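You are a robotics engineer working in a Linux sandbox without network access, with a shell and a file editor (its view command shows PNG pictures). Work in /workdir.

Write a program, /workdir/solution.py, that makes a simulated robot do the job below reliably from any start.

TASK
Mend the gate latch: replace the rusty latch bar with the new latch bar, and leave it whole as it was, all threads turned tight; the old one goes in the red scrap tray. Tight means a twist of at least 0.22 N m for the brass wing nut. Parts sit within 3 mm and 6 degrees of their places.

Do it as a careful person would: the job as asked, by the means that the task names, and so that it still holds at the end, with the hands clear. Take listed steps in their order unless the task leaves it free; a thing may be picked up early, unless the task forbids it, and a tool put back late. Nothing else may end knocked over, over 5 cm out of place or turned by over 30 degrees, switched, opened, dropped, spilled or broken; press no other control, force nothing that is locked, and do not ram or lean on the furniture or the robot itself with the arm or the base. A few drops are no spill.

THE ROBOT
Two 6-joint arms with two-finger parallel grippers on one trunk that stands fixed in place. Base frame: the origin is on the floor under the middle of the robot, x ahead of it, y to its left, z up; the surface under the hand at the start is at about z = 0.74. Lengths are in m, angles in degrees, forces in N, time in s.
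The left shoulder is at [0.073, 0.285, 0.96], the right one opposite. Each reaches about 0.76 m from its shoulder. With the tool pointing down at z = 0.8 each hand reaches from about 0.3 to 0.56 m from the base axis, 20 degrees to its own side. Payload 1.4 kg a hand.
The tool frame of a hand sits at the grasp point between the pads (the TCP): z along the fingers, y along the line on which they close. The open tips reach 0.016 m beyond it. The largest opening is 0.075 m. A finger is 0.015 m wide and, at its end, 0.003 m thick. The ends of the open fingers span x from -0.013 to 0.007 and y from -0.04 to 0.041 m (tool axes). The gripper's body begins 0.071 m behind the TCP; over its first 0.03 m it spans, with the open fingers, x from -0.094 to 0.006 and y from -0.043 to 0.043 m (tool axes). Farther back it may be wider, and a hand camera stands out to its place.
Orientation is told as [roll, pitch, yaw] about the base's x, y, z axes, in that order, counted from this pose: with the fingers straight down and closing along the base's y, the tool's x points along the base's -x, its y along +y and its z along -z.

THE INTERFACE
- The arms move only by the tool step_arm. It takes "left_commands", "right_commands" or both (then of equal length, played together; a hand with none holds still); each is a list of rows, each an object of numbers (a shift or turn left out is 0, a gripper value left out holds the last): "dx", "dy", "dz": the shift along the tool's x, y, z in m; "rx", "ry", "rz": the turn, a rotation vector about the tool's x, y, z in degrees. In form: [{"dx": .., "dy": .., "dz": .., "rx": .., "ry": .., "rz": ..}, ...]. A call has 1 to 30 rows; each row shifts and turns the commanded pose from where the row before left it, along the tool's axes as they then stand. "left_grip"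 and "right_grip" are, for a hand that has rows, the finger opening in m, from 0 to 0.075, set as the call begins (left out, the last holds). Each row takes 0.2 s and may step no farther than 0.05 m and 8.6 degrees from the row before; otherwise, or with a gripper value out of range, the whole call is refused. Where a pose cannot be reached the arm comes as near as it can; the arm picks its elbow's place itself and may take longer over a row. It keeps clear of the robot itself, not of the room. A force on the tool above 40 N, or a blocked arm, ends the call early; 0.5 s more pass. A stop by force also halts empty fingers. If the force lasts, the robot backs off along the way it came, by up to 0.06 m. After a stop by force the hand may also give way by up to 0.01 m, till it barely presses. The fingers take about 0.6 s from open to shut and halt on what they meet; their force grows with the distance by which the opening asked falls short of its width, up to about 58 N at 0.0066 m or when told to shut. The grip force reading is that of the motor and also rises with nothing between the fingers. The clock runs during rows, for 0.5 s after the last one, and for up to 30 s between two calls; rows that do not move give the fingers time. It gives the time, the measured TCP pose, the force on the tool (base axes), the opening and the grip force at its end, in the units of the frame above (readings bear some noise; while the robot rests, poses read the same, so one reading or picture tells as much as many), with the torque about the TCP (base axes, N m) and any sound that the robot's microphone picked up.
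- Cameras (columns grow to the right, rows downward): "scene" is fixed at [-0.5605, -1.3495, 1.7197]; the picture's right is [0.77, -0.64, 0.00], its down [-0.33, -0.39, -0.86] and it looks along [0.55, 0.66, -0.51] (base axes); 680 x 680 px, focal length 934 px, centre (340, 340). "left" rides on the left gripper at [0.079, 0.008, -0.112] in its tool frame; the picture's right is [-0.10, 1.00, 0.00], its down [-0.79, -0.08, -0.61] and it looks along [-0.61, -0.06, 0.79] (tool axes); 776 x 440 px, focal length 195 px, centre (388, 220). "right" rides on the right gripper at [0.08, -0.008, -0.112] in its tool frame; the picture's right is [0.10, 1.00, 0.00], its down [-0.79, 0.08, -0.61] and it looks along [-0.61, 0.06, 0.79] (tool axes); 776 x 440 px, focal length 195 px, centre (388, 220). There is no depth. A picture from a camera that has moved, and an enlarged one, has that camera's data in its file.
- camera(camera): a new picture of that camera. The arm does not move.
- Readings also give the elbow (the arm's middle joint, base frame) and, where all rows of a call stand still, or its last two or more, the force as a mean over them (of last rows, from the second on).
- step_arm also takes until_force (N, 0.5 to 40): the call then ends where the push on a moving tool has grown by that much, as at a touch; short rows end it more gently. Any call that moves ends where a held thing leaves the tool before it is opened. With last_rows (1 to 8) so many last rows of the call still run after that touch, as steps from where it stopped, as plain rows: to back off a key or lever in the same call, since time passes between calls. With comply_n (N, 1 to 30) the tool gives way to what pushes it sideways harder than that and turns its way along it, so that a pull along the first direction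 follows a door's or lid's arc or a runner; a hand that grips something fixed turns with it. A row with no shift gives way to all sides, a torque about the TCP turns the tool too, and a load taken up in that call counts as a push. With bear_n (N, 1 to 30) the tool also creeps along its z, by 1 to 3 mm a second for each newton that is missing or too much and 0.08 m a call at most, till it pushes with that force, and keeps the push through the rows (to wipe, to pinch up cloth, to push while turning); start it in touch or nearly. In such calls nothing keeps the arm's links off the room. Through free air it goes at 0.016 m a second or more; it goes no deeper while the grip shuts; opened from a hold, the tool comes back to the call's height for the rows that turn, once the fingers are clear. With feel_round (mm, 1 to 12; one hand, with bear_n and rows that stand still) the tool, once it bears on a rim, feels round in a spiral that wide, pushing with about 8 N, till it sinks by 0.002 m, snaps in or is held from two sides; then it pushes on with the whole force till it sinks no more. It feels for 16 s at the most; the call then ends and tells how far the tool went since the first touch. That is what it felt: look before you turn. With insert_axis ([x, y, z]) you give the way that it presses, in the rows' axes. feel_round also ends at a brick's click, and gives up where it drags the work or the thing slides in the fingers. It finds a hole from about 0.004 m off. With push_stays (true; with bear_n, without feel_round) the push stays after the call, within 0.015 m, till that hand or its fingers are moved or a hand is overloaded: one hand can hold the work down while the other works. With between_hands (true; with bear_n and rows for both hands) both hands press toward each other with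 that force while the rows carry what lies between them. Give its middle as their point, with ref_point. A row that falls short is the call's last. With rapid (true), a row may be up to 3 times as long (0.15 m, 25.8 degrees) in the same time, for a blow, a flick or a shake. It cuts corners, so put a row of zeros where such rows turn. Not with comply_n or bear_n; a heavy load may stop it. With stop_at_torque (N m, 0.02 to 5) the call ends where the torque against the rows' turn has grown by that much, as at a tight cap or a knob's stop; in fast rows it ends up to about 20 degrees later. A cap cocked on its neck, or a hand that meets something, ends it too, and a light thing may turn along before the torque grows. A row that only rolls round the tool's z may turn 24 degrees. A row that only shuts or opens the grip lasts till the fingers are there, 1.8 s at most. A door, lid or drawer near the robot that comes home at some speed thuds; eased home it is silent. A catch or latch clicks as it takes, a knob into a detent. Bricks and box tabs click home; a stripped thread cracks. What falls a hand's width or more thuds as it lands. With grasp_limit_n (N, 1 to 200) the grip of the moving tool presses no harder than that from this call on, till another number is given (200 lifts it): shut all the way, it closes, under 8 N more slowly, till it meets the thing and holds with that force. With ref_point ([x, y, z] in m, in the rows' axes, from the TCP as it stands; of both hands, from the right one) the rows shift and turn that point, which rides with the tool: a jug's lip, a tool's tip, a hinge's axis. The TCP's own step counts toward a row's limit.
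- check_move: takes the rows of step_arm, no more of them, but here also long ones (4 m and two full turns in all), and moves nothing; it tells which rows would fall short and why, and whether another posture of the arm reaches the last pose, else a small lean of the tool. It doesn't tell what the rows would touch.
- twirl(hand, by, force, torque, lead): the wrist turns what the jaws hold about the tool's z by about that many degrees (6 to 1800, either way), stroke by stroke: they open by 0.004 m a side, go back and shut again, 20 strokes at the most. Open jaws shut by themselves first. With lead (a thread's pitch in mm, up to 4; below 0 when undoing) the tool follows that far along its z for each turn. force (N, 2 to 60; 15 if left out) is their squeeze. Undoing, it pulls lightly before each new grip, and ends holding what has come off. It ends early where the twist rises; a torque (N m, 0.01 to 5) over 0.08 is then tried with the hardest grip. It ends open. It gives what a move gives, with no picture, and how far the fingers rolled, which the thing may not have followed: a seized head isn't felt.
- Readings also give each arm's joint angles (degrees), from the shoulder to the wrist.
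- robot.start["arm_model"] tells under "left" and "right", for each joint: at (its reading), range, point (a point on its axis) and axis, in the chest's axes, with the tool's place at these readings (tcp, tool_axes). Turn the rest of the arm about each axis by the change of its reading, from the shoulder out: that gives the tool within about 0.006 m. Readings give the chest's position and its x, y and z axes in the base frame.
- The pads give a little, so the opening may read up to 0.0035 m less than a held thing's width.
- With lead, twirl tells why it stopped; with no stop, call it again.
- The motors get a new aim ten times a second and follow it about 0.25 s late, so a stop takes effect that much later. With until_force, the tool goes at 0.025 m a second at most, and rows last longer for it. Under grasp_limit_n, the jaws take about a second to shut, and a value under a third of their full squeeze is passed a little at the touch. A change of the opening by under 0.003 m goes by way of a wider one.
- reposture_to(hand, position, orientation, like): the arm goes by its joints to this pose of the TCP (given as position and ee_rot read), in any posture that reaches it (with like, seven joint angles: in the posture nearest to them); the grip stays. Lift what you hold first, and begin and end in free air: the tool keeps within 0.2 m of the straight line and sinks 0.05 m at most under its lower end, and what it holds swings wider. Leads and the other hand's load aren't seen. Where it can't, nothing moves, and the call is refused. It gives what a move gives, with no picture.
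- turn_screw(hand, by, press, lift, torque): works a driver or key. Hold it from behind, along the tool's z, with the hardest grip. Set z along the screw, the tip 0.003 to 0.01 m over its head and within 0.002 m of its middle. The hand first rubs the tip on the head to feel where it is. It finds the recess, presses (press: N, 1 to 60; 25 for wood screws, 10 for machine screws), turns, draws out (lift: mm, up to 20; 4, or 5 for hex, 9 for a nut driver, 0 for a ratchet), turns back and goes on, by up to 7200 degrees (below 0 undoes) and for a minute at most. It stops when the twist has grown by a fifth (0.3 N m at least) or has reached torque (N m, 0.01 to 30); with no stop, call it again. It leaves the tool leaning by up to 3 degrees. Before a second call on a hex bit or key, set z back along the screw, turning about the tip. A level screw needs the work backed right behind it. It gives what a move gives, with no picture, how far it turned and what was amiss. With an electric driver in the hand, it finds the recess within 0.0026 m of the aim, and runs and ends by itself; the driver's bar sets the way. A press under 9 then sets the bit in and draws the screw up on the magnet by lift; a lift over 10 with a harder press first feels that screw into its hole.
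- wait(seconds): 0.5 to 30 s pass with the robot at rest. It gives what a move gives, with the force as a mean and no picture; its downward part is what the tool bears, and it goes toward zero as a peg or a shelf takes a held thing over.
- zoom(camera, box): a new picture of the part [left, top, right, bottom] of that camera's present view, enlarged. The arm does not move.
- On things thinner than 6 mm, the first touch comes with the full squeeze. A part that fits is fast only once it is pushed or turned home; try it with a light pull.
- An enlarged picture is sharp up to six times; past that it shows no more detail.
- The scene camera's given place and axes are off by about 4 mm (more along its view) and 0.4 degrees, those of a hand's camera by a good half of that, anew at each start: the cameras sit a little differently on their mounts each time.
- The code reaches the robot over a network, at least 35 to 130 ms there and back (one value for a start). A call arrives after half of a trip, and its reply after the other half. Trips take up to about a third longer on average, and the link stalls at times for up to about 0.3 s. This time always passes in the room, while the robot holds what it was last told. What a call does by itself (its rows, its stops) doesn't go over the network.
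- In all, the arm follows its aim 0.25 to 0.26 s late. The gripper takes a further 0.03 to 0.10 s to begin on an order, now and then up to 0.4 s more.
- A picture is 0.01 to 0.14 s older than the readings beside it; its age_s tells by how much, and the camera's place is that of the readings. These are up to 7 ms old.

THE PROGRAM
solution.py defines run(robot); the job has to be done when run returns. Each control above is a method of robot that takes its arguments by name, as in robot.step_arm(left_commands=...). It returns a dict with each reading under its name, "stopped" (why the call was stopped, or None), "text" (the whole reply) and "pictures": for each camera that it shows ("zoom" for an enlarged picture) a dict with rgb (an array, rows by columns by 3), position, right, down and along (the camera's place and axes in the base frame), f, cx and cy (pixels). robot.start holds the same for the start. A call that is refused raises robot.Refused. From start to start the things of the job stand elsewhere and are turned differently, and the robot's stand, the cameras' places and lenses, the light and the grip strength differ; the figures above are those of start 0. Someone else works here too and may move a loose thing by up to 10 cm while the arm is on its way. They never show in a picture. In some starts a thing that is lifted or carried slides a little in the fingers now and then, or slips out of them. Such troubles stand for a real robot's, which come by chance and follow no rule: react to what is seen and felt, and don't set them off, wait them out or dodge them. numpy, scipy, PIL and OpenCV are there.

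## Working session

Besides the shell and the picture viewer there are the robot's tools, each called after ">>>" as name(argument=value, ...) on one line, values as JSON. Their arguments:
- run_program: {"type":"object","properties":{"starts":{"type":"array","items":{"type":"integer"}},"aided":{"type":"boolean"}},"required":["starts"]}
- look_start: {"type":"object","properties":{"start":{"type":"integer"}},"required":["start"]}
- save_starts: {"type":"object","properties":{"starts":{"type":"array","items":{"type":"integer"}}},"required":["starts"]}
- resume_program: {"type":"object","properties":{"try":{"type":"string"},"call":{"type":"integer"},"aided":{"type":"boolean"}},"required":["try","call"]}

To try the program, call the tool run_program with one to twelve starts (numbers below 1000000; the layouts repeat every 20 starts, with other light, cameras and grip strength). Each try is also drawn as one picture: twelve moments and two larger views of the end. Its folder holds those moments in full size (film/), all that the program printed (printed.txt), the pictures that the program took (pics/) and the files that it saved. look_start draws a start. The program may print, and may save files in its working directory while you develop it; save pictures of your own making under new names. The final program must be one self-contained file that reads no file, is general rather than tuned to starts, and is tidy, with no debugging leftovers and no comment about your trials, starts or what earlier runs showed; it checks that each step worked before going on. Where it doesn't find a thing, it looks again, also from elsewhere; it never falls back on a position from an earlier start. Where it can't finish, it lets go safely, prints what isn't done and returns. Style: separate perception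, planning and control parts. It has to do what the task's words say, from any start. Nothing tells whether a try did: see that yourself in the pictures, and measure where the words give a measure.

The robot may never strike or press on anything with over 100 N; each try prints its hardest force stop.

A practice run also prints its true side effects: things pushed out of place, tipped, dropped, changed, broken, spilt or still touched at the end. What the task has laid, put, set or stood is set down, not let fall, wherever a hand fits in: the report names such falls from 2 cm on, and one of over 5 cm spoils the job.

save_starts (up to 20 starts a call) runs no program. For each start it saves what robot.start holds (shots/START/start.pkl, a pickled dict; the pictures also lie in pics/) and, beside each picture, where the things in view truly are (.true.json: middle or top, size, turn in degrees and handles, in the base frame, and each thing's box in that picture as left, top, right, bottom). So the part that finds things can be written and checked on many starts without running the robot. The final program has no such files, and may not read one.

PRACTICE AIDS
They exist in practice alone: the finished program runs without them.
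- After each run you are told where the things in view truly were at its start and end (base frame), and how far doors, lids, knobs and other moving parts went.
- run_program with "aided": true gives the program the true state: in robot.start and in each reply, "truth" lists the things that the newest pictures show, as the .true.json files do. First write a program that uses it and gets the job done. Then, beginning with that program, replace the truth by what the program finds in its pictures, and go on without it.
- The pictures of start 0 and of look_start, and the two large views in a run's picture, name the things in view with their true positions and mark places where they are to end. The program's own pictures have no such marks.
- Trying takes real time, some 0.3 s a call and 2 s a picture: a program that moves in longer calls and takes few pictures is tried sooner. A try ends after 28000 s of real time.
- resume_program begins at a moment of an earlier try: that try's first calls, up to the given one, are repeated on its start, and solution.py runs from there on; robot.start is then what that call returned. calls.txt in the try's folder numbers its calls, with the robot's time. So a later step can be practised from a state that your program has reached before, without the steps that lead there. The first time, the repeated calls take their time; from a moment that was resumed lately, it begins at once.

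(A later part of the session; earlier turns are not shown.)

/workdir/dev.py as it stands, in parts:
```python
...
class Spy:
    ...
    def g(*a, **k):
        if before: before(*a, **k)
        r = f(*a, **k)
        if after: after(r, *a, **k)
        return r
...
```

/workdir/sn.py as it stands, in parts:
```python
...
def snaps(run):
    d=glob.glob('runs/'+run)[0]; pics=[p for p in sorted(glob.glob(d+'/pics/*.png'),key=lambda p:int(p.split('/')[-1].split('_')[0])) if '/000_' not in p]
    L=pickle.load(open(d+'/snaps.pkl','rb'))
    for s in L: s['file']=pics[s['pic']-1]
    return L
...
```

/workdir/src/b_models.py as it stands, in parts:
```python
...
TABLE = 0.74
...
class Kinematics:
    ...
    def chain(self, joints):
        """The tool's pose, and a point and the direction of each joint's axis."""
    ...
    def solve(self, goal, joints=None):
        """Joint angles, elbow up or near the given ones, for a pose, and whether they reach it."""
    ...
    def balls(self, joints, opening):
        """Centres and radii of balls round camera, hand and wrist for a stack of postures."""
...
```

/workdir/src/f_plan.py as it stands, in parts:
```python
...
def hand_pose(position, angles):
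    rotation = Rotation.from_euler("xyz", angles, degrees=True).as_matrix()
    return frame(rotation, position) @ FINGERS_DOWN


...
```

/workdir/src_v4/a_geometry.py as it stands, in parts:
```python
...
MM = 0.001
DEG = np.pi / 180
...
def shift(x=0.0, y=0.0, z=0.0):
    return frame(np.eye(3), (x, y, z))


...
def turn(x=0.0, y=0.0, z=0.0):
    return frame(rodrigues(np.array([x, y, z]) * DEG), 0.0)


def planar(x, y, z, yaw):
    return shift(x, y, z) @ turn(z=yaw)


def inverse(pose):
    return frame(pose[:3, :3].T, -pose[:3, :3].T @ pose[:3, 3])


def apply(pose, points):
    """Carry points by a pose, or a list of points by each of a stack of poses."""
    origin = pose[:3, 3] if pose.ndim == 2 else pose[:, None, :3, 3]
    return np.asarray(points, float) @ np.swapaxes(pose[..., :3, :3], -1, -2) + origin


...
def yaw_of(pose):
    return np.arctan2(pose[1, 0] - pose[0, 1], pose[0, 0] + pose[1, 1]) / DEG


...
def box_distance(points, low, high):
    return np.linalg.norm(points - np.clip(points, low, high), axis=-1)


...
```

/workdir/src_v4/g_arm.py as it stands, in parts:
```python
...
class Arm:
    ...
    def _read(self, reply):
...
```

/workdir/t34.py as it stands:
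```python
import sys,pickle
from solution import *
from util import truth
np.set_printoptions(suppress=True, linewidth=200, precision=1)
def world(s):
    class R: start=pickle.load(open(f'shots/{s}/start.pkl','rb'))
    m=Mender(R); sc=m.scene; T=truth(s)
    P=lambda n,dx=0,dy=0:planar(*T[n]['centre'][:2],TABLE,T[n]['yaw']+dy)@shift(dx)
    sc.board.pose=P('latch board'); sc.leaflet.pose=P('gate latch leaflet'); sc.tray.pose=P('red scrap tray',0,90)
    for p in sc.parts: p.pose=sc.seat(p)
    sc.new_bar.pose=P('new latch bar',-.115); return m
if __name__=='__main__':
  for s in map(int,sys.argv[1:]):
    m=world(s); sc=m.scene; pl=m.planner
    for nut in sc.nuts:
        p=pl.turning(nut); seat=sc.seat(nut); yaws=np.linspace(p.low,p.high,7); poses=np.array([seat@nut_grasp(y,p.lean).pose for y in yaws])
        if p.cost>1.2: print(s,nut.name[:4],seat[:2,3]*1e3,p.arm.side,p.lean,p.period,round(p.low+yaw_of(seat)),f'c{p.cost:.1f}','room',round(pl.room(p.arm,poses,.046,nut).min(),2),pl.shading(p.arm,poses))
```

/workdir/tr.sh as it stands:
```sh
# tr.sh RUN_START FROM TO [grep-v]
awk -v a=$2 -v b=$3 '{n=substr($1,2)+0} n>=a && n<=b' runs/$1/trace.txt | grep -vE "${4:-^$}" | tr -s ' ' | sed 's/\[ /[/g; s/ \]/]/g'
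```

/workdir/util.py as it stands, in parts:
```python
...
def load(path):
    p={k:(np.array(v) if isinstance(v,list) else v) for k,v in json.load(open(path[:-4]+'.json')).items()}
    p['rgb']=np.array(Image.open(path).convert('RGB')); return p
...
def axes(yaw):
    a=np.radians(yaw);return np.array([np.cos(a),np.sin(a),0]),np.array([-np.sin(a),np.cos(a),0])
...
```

View /workdir/pics/m.png

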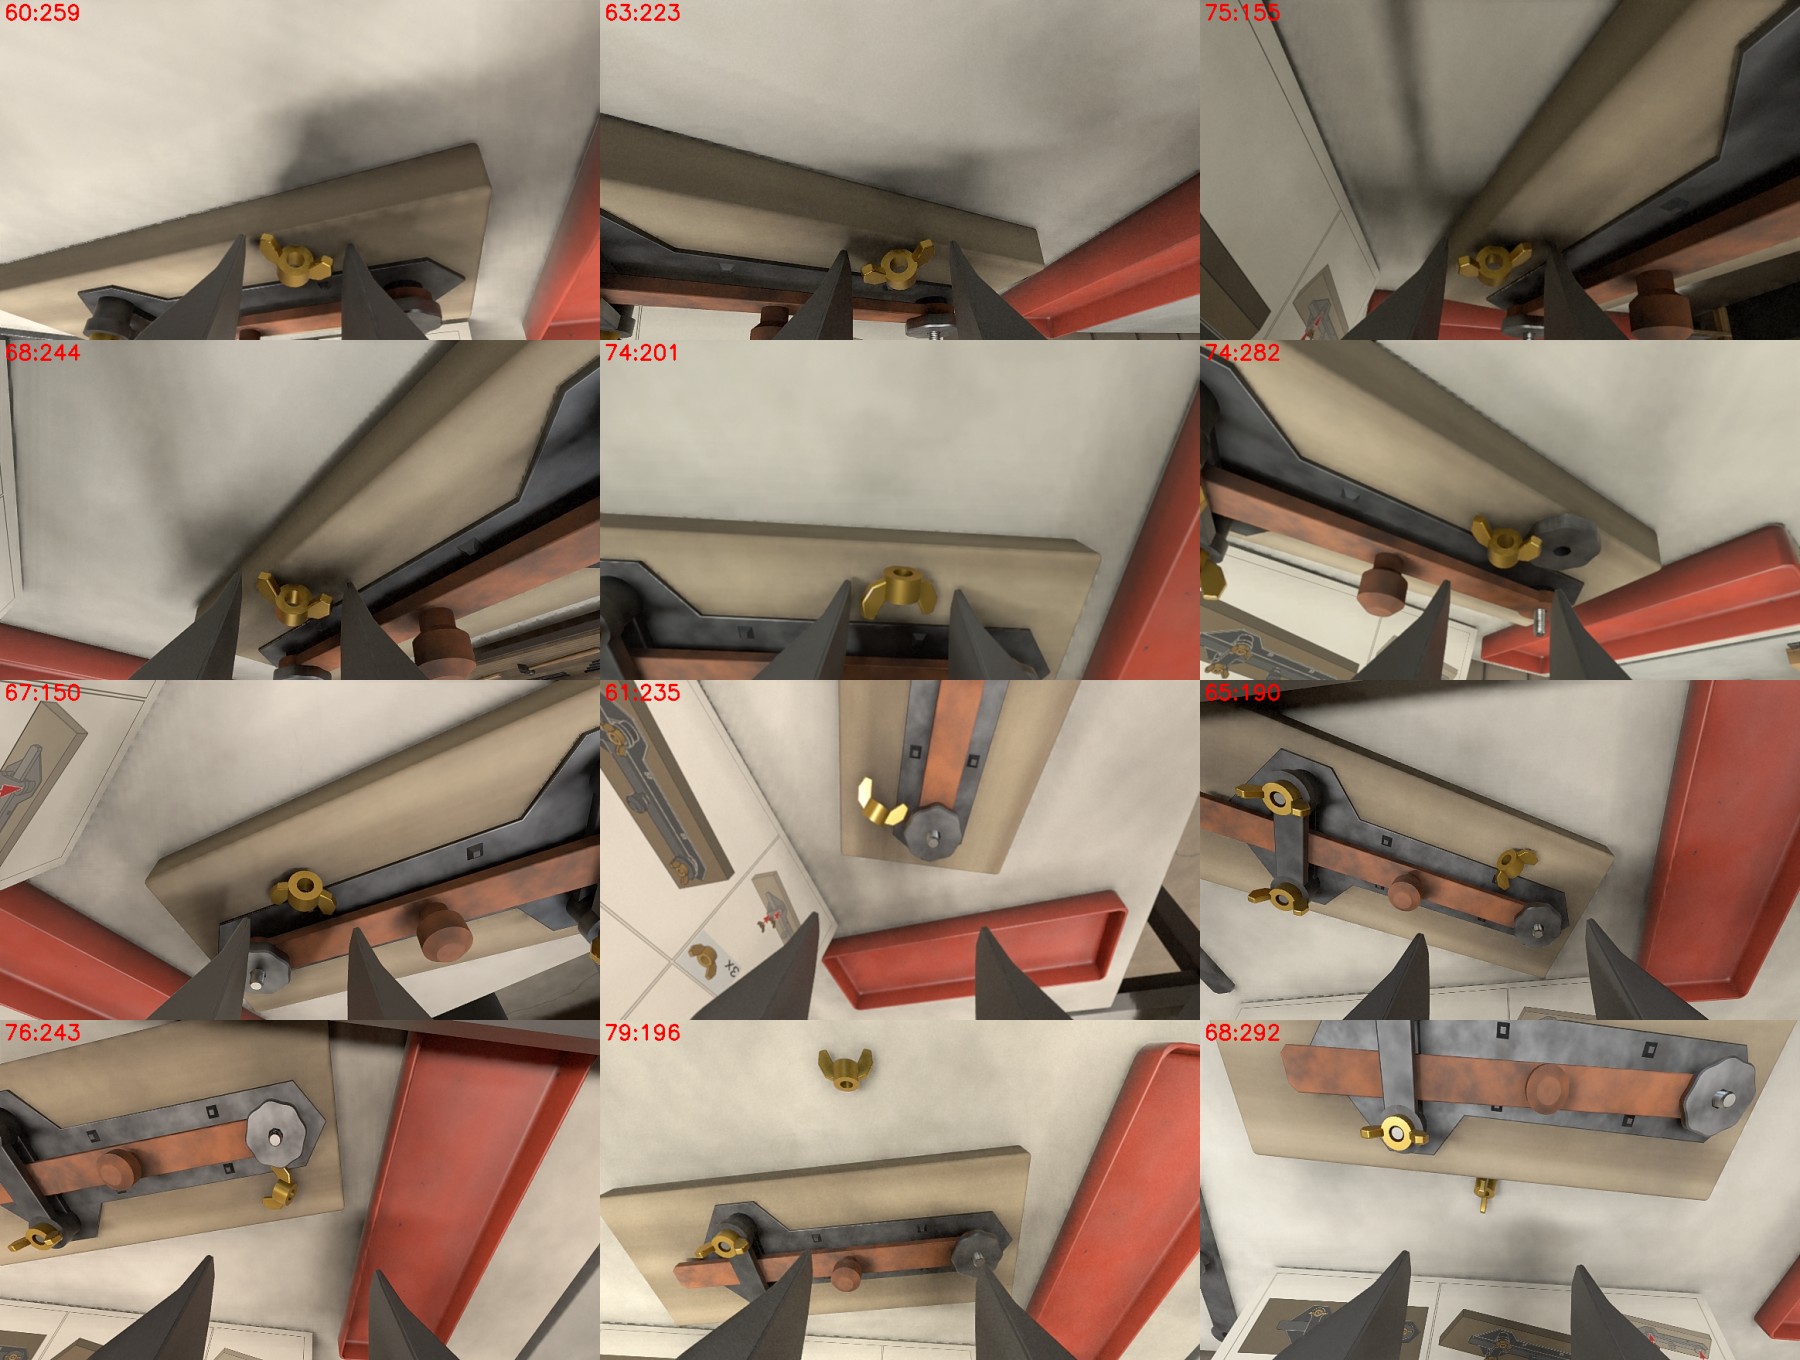

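```bash
cd /workdir && cat > t46.py <<'E'
# when did fixed things move (aided runs)
import pickle,sys,numpy as np,re
for run in sys.argv[1:]:
    log=pickle.load(open(f'runs/{run}/log.pkl','rb')); last={}; out=[]
    for n,(name,kw,o) in enumerate(log,1):
        for t in o.get('truth') or []:
            k=t['name']
            if k in('latch board','gate latch leaflet','red scrap tray') and 'centre' in t:
                c=np.array(t['centre'])
                if k in last and np.linalg.norm(c-last[k][1])>.0022: out.append(f'{k.split()[-1]} {last[k][0]}-{n} {((c-last[k][1])*1e3).round()[:2]}')
                last[k]=n,c
    if out: print(run,'; '.join(out))
E
python3 t46.py $(ls runs | grep -E "01[245]_"); for x in "74 232 238" "66 174 176" "75 257 259" "75 323 324"; do set -- $x; echo == $x; sh tr.sh 015_start$1 $2 $3 "align|measure" | uniq | cut -c1-170; done
```

```text
015_start60 board 146-147 [-11.  -4.]
015_start62 board 182-183 [-10.   2.]
015_start66 leaflet 174-175 [26.  1.]
015_start74 leaflet 161-162 [4. 0.]; leaflet 235-236 [ 8. -1.]; board 271-272 [-17.  -2.]
015_start75 leaflet 216-217 [4. 4.]; leaflet 258-259 [ 13. -17.]; leaflet 260-261 [-2. -1.]; leaflet 264-265 [-6.  0.]; leaflet 265-266 [-5. -2.]; leaflet 325-326 [ 3. -2.]; leaflet 327-328 [-3.  0.]
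== 74 232 238
[232 432s] arm l 4 at [437.6 -27.2 858.4 -64.4 -13.4 -1.8] off [0.1 1. -3.4 0.1 -0.3 0.4] o39.6 F [0.8 -0.5 -2.1] T-0.02
[232 432s] == find pivot wing nut
[233 434s] arm l 8 at [411.9 -38.9 900.9 -0.3 -12. -0.1] off [-2.1 0.8 0.9 -0.3 -0. -0.1] o74.8 F [-3.2 3.5 -1.5] T-0.01
[234 434s] seek pivot wing nut 0.93 [(0.93, 119), (0.93, 118), (0.91, 121)] [-13.6 42.3 -29. 2.2 56.2] err[3. -0.3 -3.6] yaw-1.1 tilt0
[234 434s] RESULT f2=OK
[234 434s] == carry pivot wing nut
[234 434s] -- grab pivot wing nut 
[234 434s] transfer left [-2.4 31.1 52.6] [0. -30. -2.3] c9.5
[235 439s] arm l 1 at [411.6 -39.5 902.9 -0.2 -12. -0.1] off [-2.5 0.2 2.9 -0.2 0. -0.2] o46.6 F [-1.2 4.4 -1.] T0.00
[236 441s] !! ['the left forearm leant on something, up to 5 N']
[236 441s] arm l 9 at [433.9 -46.2 816.2 -2.7 30.9 52.4] off [1.3 -1.1 -0.4 -0. -0.3 -0.1] o46.6 F [-6.3 2.5 1.5] T-0.02
[238 443s] arm l 4 at [431.8 -45.8 790.9 0.5 30.2 53.7] off [-0.2 -1.1 1.9 -0.1 0. -0.2] o46.6 F [-2. 2.4 1.4] T-0.01
== 66 174 176
[174 330s] -- bring left 
[174 330s] transfer left [-0. 22.8 71.9] [-63.6 10.9 -19.1] c7.0
[175 338s] !! ['the left forearm leant on something, up to 5 N']
[175 338s] arm l 30 at [413.9 -64.5 810.5 -63.4 10.5 -19.2] off [0.8 -1.8 2.5 0. -0.5 -0.2] o3.3 F [-8.3 1.9 2.] T-0.02
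[175 338s] -- let_go left
[176 339s] arm l 1 at [412.7 -65. 808.2 -63.2 10.4 -19.3] off [-1.2 -0.5 -2.3 0.2 -0.2 -0.1] o3.3 F [2. -0.6 -0.3] T0.00
== 75 257 259
[257 519s] arm l 13 at [353.4 -18.7 820.9 -13.3 23.3 51.4] off [0.6 -0.1 1.4 -0.1 -0.3 -0.1] o28.2 F [-0.6 0.1 2.] T-0.03
[259 522s] !! ['the left forearm leant on something, up to 9 N']
[259 522s] arm l 5 at [355.5 -20.3 790.9 -0.1 24.1 52.] off [1.7 -1.5 3.8 -0.5 -0.5 0.1] o28.2 F [-0.2 0.3 2.2] T0.04
== 75 323 324
[323 642s] arm l 1 at [382. 20.9 902.7 -0.6 0.3 70.3] off [4.7 -0.2 2.7 -0.5 -0.4 0.3] o28.5 F [0.4 0. 0.] T-0.04
[324 644s] !! ['the left forearm leant on something, up to 5 N']
[324 644s] arm l 5 at [353.8 -23.6 821.3 -0.2 15.8 51.1] off [1.6 -2. 2.4 -0.2 -0.6 0.3] o28.5 F [-0.3 1.1 1.7] T0.07
```

```bash
cd /workdir && for x in "60 143 150" "62 178 185" "74 267 274"; do set -- $x; echo == $x; sh tr.sh 015_start$1 $2 $3 "align|measure" | uniq | cut -c1-170; done; cat > t47.py <<'E'
# forearm/wrist gaps to the true leaflet along calls
from sn import *
from t34 import world
for a in sys.argv[1:]:
    r,n=a.split(':'); n=int(n); log=pickle.load(open(f'runs/015_start{r}/log.pkl','rb')); m=world(int(r)%20)
    T=[t for l in log[:n-1] for t in l[2].get('truth') or [] if t['name']=='gate latch leaflet'][-1]
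    leaf=planar(*T['centre'][:2],TABLE,T['yaw']); s=[x for x in snaps('015_start'+r) if x['n']<n][-1]; est=s['things']['leaflet']
    side=[k for k in log[n-1][1] if k.endswith('commands')][0].split('_')[0]; arm=m.arms[side]; arm._read(log[n-1][2]); c,rad=arm.kinematics.balls(arm.joints[None],.03); pts=arm.kinematics.chain(arm.joints)[1]
    face=leaf@shift(y=-55*MM)@turn(x=-13.6); g=lambda p:box_distance(apply(inverse(face),p),(-.21,0,-1),(.21,1,.306))*1e3
    print(a,side,'leaf est err',(est-leaf)[:2,3]*1e3,round(yaw_of(est)-yaw_of(leaf),1),'balls',g(c[0,:5])-rad[:5]*1e3,'q',arm.joints/DEG); print('   forearm',g(np.linspace(pts[2],pts[3],7)),'j5',g(pts[4]).round(),apply(inverse(face),pts[2:5]).round(3).ravel()*1e3)
E
python3 t47.py 74:236 74:162 66:175 75:259 75:257 75:324 75:217
```

```text
== 60 143 150
[143 260s] arm r 1 at [415.6 -72.7 788.1 -0. -16.2 18.1] off [0.6 0.9 2. 0. -0.1 0.1] o47.1 F [-3.4 -1.3 2.7] T0.07
[144 261s] arm r 1 at [415.8 -72.8 788. -0. -16.2 18.1] off [0.8 0.8 1.9 0. -0.1 0.1] o47.1 F [0.1 1.1 4.5] T0.03
[145 262s] arm r 1 at [417. -71. 787.9 0.4 -16.6 17.9] off [2.1 2.6 1.8 0.6 -0.4 0.1] o33.8 F [-0.9 -0.5 3.6] T0.04
[145 262s] -- lift right
[146 263s] arm r 3 at [417.1 -71.4 794.9 0.3 -16.4 17.9] off [2.1 2.2 -3.2 0.3 -0.3 0.1] o33.8 F [-1.9 -1.3 -2.1] T0.00
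[146 263s] -- put right 
[146 263s] -- bring right 
[146 263s] transfer right [0.3 -16.4 17.9] [0.4 41.5 113.5] c4.3
[147 269s] arm r 25 at [335.7 -111.2 801. 0.4 41.4 113.4] off [-0.5 0.6 -1.4 0.1 0.1 -0.2] o33.8 F [-0.4 0.2 1.1] T-0.02
[147 269s] -- press_down right 
[148 271s] arm r 6 at [334.2 -113.3 791.9 1. 42.1 114.2] off [-1.9 -1.6 4.5 -0.8 0.2 0.2] o33.8 F [-2.3 -1.5 5.2] T-0.04
[148 271s] -- let_go right
[149 272s] arm r 1 at [334.3 -113.4 792.7 1.1 42.3 114.3] off [0. -0.1 0.8 -0.2 -0.1 0.1] o33.8 F [1. 1.8 -0.5] T-0.01
[150 273s] arm r 1 at [331.8 -114.6 792.9 1.9 42.2 114.4] off [-2.5 -1.3 1. -0.3 0.6 -0.3] o46.0 F [1.7 3.7 -1.6] T-0.07
== 62 178 185
[178 413s] arm r 1 at [350.8 -19.6 789. 0.3 -11.4 5.8] off [0.9 1.8 0.8 0.4 -0.5 0.2] o46.9 F [-2.1 -3. 0.3] T0.05
[179 414s] arm r 1 at [350.9 -19.7 788.9 0.1 -11.3 5.8] off [1. 1.6 0.7 0.2 -0.4 0.3] o46.9 F [0.8 1.2 -0.4] T0.00
[180 414s] arm r 1 at [351.1 -20.4 788.7 0.3 -11. 5.7] off [1.2 1. 0.6 0.3 -0.2 0.1] o46.9 F [0.8 2.4 2.3] T0.00
[181 415s] arm r 1 at [352.7 -22.2 788.6 -0.2 -11.4 5.6] off [2.8 -0.8 0.5 -0.2 -0.6 -0.1] o34.3 F [-0.7 -0.3 1.3] T0.03
[181 415s] -- lift right
[182 416s] arm r 3 at [352.3 -22. 797.4 -0.2 -11.2 5.6] off [2.5 -0.6 -2.8 -0.2 -0.4 -0.1] o34.3 F [1. 2.1 -3.4] T0.00
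[182 416s] -- put right 
[182 416s] -- bring right 
[182 416s] transfer right [-0.2 -11.2 5.6] [-0.3 7.4 152.5] c8.1
[183 423s] arm r 30 at [291.6 -23.9 809.6 -0.1 7.2 152.6] off [-1.2 0.2 11.6 -0. 0.3 0.] o34.3 F [0.3 -0.8 1.6] T-0.02
[184 424s] arm r 1 at [291.4 -24.4 795.8 0.1 7.2 152.6] off [-1.4 -0.4 -2.2 -0.2 0.4 0.] o34.3 F [0. -0.3 0.9] T0.00
[184 424s] -- press_down right 
[185 426s] arm r 6 at [292.4 -23.4 792. 0. 7.8 152.8] off [-0.4 0.6 9. -0.4 -0.2 0.3] o34.3 F [-1.7 -0.6 5.5] T0.00
[185 426s] -- let_go right
== 74 267 274
[267 544s] arm l 1 at [411.3 -47.7 788.1 -0.3 -8.1 -1.8] off [1. -0. 2.4 -0.3 0.3 0.2] o47.1 F [2.5 -2.1 1.] T0.00
[268 545s] arm l 1 at [410.9 -47.9 787.4 -0.2 -8.4 -1.9] off [0.6 -0.2 1.7 -0.2 -0. 0.1] o46.9 F [2.8 -2. 4.] T-0.02
[269 546s] arm l 1 at [410.6 -47.8 786.7 -0.2 -8.5 -2.] off [0.3 -0.2 1.1 -0.2 -0.1 0.] o46.9 F [2.1 -1.1 4.9] T0.00
[270 547s] arm l 1 at [411.1 -50.1 787. -0.5 -8.9 -2.] off [0.8 -2.5 1.3 -0.5 -0.5 -0.1] o34.3 F [0.5 0. 2.4] T0.01
[270 547s] -- lift left
[271 548s] arm l 3 at [411.3 -49.2 795.8 -0. -8.6 -2.1] off [1.1 -1.5 -1.9 -0.1 -0.2 -0.1] o34.3 F [-4.1 3.9 -0.9] T0.06
[271 548s] -- put left 
[271 548s] -- bring left 
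[271 548s] transfer left [-0. -8.6 -2.1] [-0.5 15.5 27.5] c5.7
[272 552s] arm l 13 at [329.6 -117.2 800.8 -0.8 15.3 27.2] off [-1.6 -2.1 0.9 -0.2 -0.3 -0.2] o34.3 F [1.2 -0.2 0.4] T-0.02
[272 552s] -- press_down left 
[273 554s] arm l 6 at [327.7 -116.6 793. -0.6 15.8 27.3] off [-3.5 -1.5 8.2 -0.2 0.2 -0.1] o34.3 F [-3.3 4.3 4.2] T0.00
[273 554s] -- let_go left
[274 554s] arm l 1 at [326.5 -116.6 794.5 -0.3 15.9 27.3] off [-2.1 -0.5 1.5 0.2 0.2 -0.2] o34.3 F [3.6 -3.2 0.] T-0.01
74:236 left leaf est err [ 9.6 -1.3] 0.8 balls [131.3  39.4  56.2 125.2  69.1] q [30.9 59.  62.8 53.  59.6 82.6]
   forearm [359.4 317.6 275.9 234.1 192.4 150.7 109.1] j5 52.0 [-388. -312.  291. -272.  -90.  264. -249.  -34.  205.]
74:162 right leaf est err [14.2 -4.2] -0.8 balls [160.   40.8  65.3   8.4  80.8] q [ 33.5  48.5  78.4  47.7 103.9  60.7]
   forearm [332.8 297.2 261.8 226.5 191.3 156.1 120.8] j5 67.0 [ -44. -332.  326. -172. -121.  275. -197.  -67.  216.]
66:175 left leaf est err [6.5 5.5] -0.2 balls [161.2  34.4  15.1  74.8  32.1] q [28.2 74.6 48.2 51.1 25.9 18.3]
   forearm [308.6 267.5 226.7 186.2 146.4 108.   72.1] j5 17.0 [-327. -286.  229. -197.  -72.  196. -171.  -17.  138.]
75:259 left leaf est err [-7.7 -1. ] 2.4 balls [121.4  37.1  48.  119.1  57.8] q [33.6 47.1 89.9 41.6 65.6 87.4]
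   forearm [334.5 294.2 254.5 215.3 176.2 137.   97.8] j5 43.0 [-358. -298.  339. -254.  -87.  248. -234.  -35.  185.]
75:257 left leaf est err [-7.5 -1.6] 2.3 balls [154.7  69.7  92.3 157.3 118.9] q [ 33.7  33.7 107.3  23.7  65.9  92.6]
   forearm [392.2 352.  312.2 273.2 235.  197.  158.9] j5 90.0 [-381. -347.  368. -282. -142.  261. -253.  -79.  214.]
75:324 left leaf est err [-6.6 19. ] 3.3 balls [143.2  59.   70.2 140.4  82.6] q [37.  42.1 87.6 47.7 73.8 90. ]
   forearm [368.4 326.9 285.4 244.2 203.4 162.9 122.6] j5 66.0 [-372. -328.  349. -251. -115.  287. -229.  -63.  225.]
75:217 left leaf est err [-3.2  2.5] -0.7 balls [171.2 126.9 146.1 213.8 156.4] q [ 29.2  31.7 124.   19.9  40.8  93.7]
   forearm [391.4 355.8 321.6 289.5 258.2 227.1 196.4] j5 143.0 [-416. -325.  379. -342. -145.  218. -321.  -90.  158.]
```

```bash
cd /workdir && cat > t48.py <<'E'
from t34 import *
m=world(0)
for a in m.arms.values():
    p,pts,ax=a.kinematics.chain(a.joints); print(a.side,(apply(inverse(p),pts[2:])*1e3).round().tolist(),(ax[2:]@p[:3,:3]).round(2).tolist(), (apply(inverse(p),a.kinematics.balls(a.joints[None],0.)[0][0,:5])*1e3).round().tolist())
E
python3 t48.py; ls runs/015_start75/film; python3 - <<'E'
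from PIL import Image
im=Image.open('/workdir/runs/015_start75/film.png'); print(im.size)
a=Image.open('/workdir/shots/3/pics/000_scene.png') ; print(a.size)
E
```

```text
left [[123.0, 189.0, -232.0], [-44.0, 0.0, -240.0], [-70.0, -29.0, -166.0], [-44.0, 0.0, -131.0]] [[-0.75, 0.66, 0.01], [-0.75, 0.66, 0.01], [-0.66, -0.75, -0.0], [0.0, 0.0, -1.0]] [[88.0, -0.0, -122.0], [-44.0, -0.0, -110.0], [-44.0, -0.0, -167.0], [4.0, 55.0, -167.0], [-44.0, 0.0, -240.0]]
right [[206.0, -29.0, -260.0], [-44.0, 0.0, -240.0], [-83.0, 5.0, -166.0], [-44.0, -0.0, -131.0]] [[0.12, 0.99, 0.0], [0.12, 0.99, 0.0], [0.99, -0.12, -0.0], [0.0, 0.0, 1.0]] [[88.0, 0.0, -122.0], [-44.0, 0.0, -110.0], [-44.0, 0.0, -167.0], [-116.0, 9.0, -167.0], [-44.0, 0.0, -240.0]]
00_0s.png
01_28s.png
02_68s.png
03_96s.png
04_124s.png
05_159s.png
06_200s.png
07_279s.png
08_373s.png
09_515s.png
10_642s.png
11_752s.png
(1280, 1000)
(680, 680)
```

View /workdir/runs/015_start75/film.png

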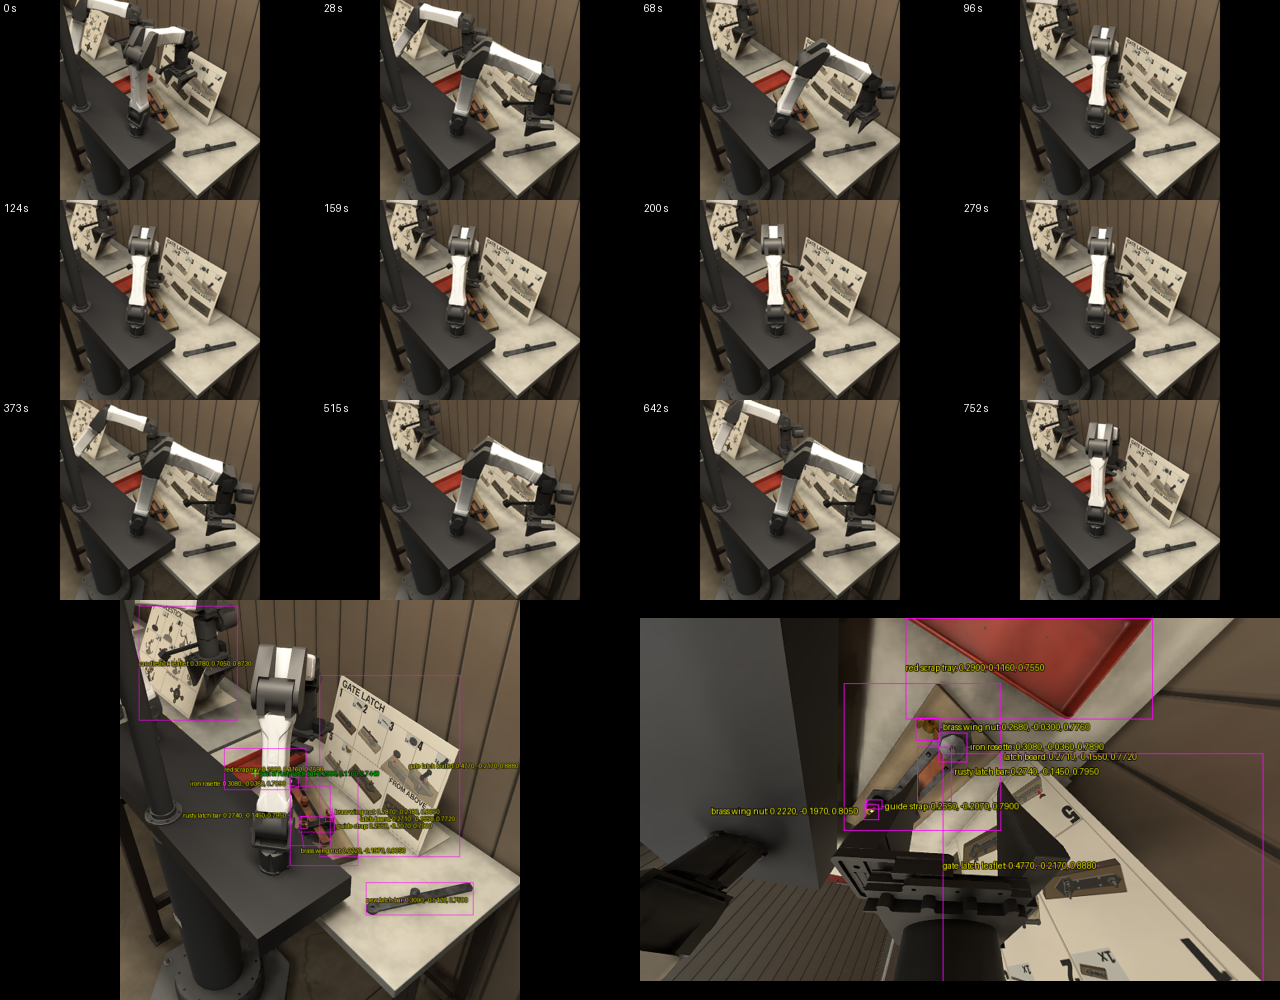

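```bash
cd /workdir && cat > t48.py <<'E'
from t34 import *
m=world(0); rng=np.random.default_rng(0)
for a in m.arms.values():
    k=a.kinematics; print(a.side,k.axes.round(2).tolist(),(k.limits/DEG).round().tolist(),k.home/DEG)
    sg=1 if a.side=='left' else -1
    P=np.array([hand_pose((rng.uniform(.2,.48),sg*rng.uniform(-.15,.4),rng.uniform(.76,.9)),(0,rng.uniform(-25,25),rng.uniform(-150,150))) for _ in range(2000)])
    q,ok=k.solve(P); inl=np.all((q>k.limits[0])&(q<k.limits[1]),axis=1); print(ok.mean(),(ok&inl).mean())
E
python3 t48.py
```

```text
left [[0.0, 0.0, -1.0], [0.75, 0.66, 0.0], [0.75, 0.66, 0.0], [0.75, 0.66, 0.0], [0.66, -0.75, 0.01], [-0.01, 0.0, 1.0]] [[-148.0, -88.0, 30.0, -88.0, 2.0, -118.0], [173.0, 118.0, 175.0, 88.0, 178.0, 118.0]] [48.6 25.8 75.7 78.1 90.3 48.4]
0.9 0.4885
right [[0.0, 0.0, 1.0], [-0.12, 0.99, 0.0], [-0.12, 0.99, 0.0], [-0.12, 0.99, 0.0], [-0.99, -0.12, -0.01], [0.0, 0.01, -1.0]] [[-148.0, -88.0, 30.0, -88.0, 2.0, -118.0], [173.0, 118.0, 175.0, 88.0, 178.0, 118.0]] [  6.8   0.9 107.   71.8  89.7   6.8]
0.911 0.7025
```

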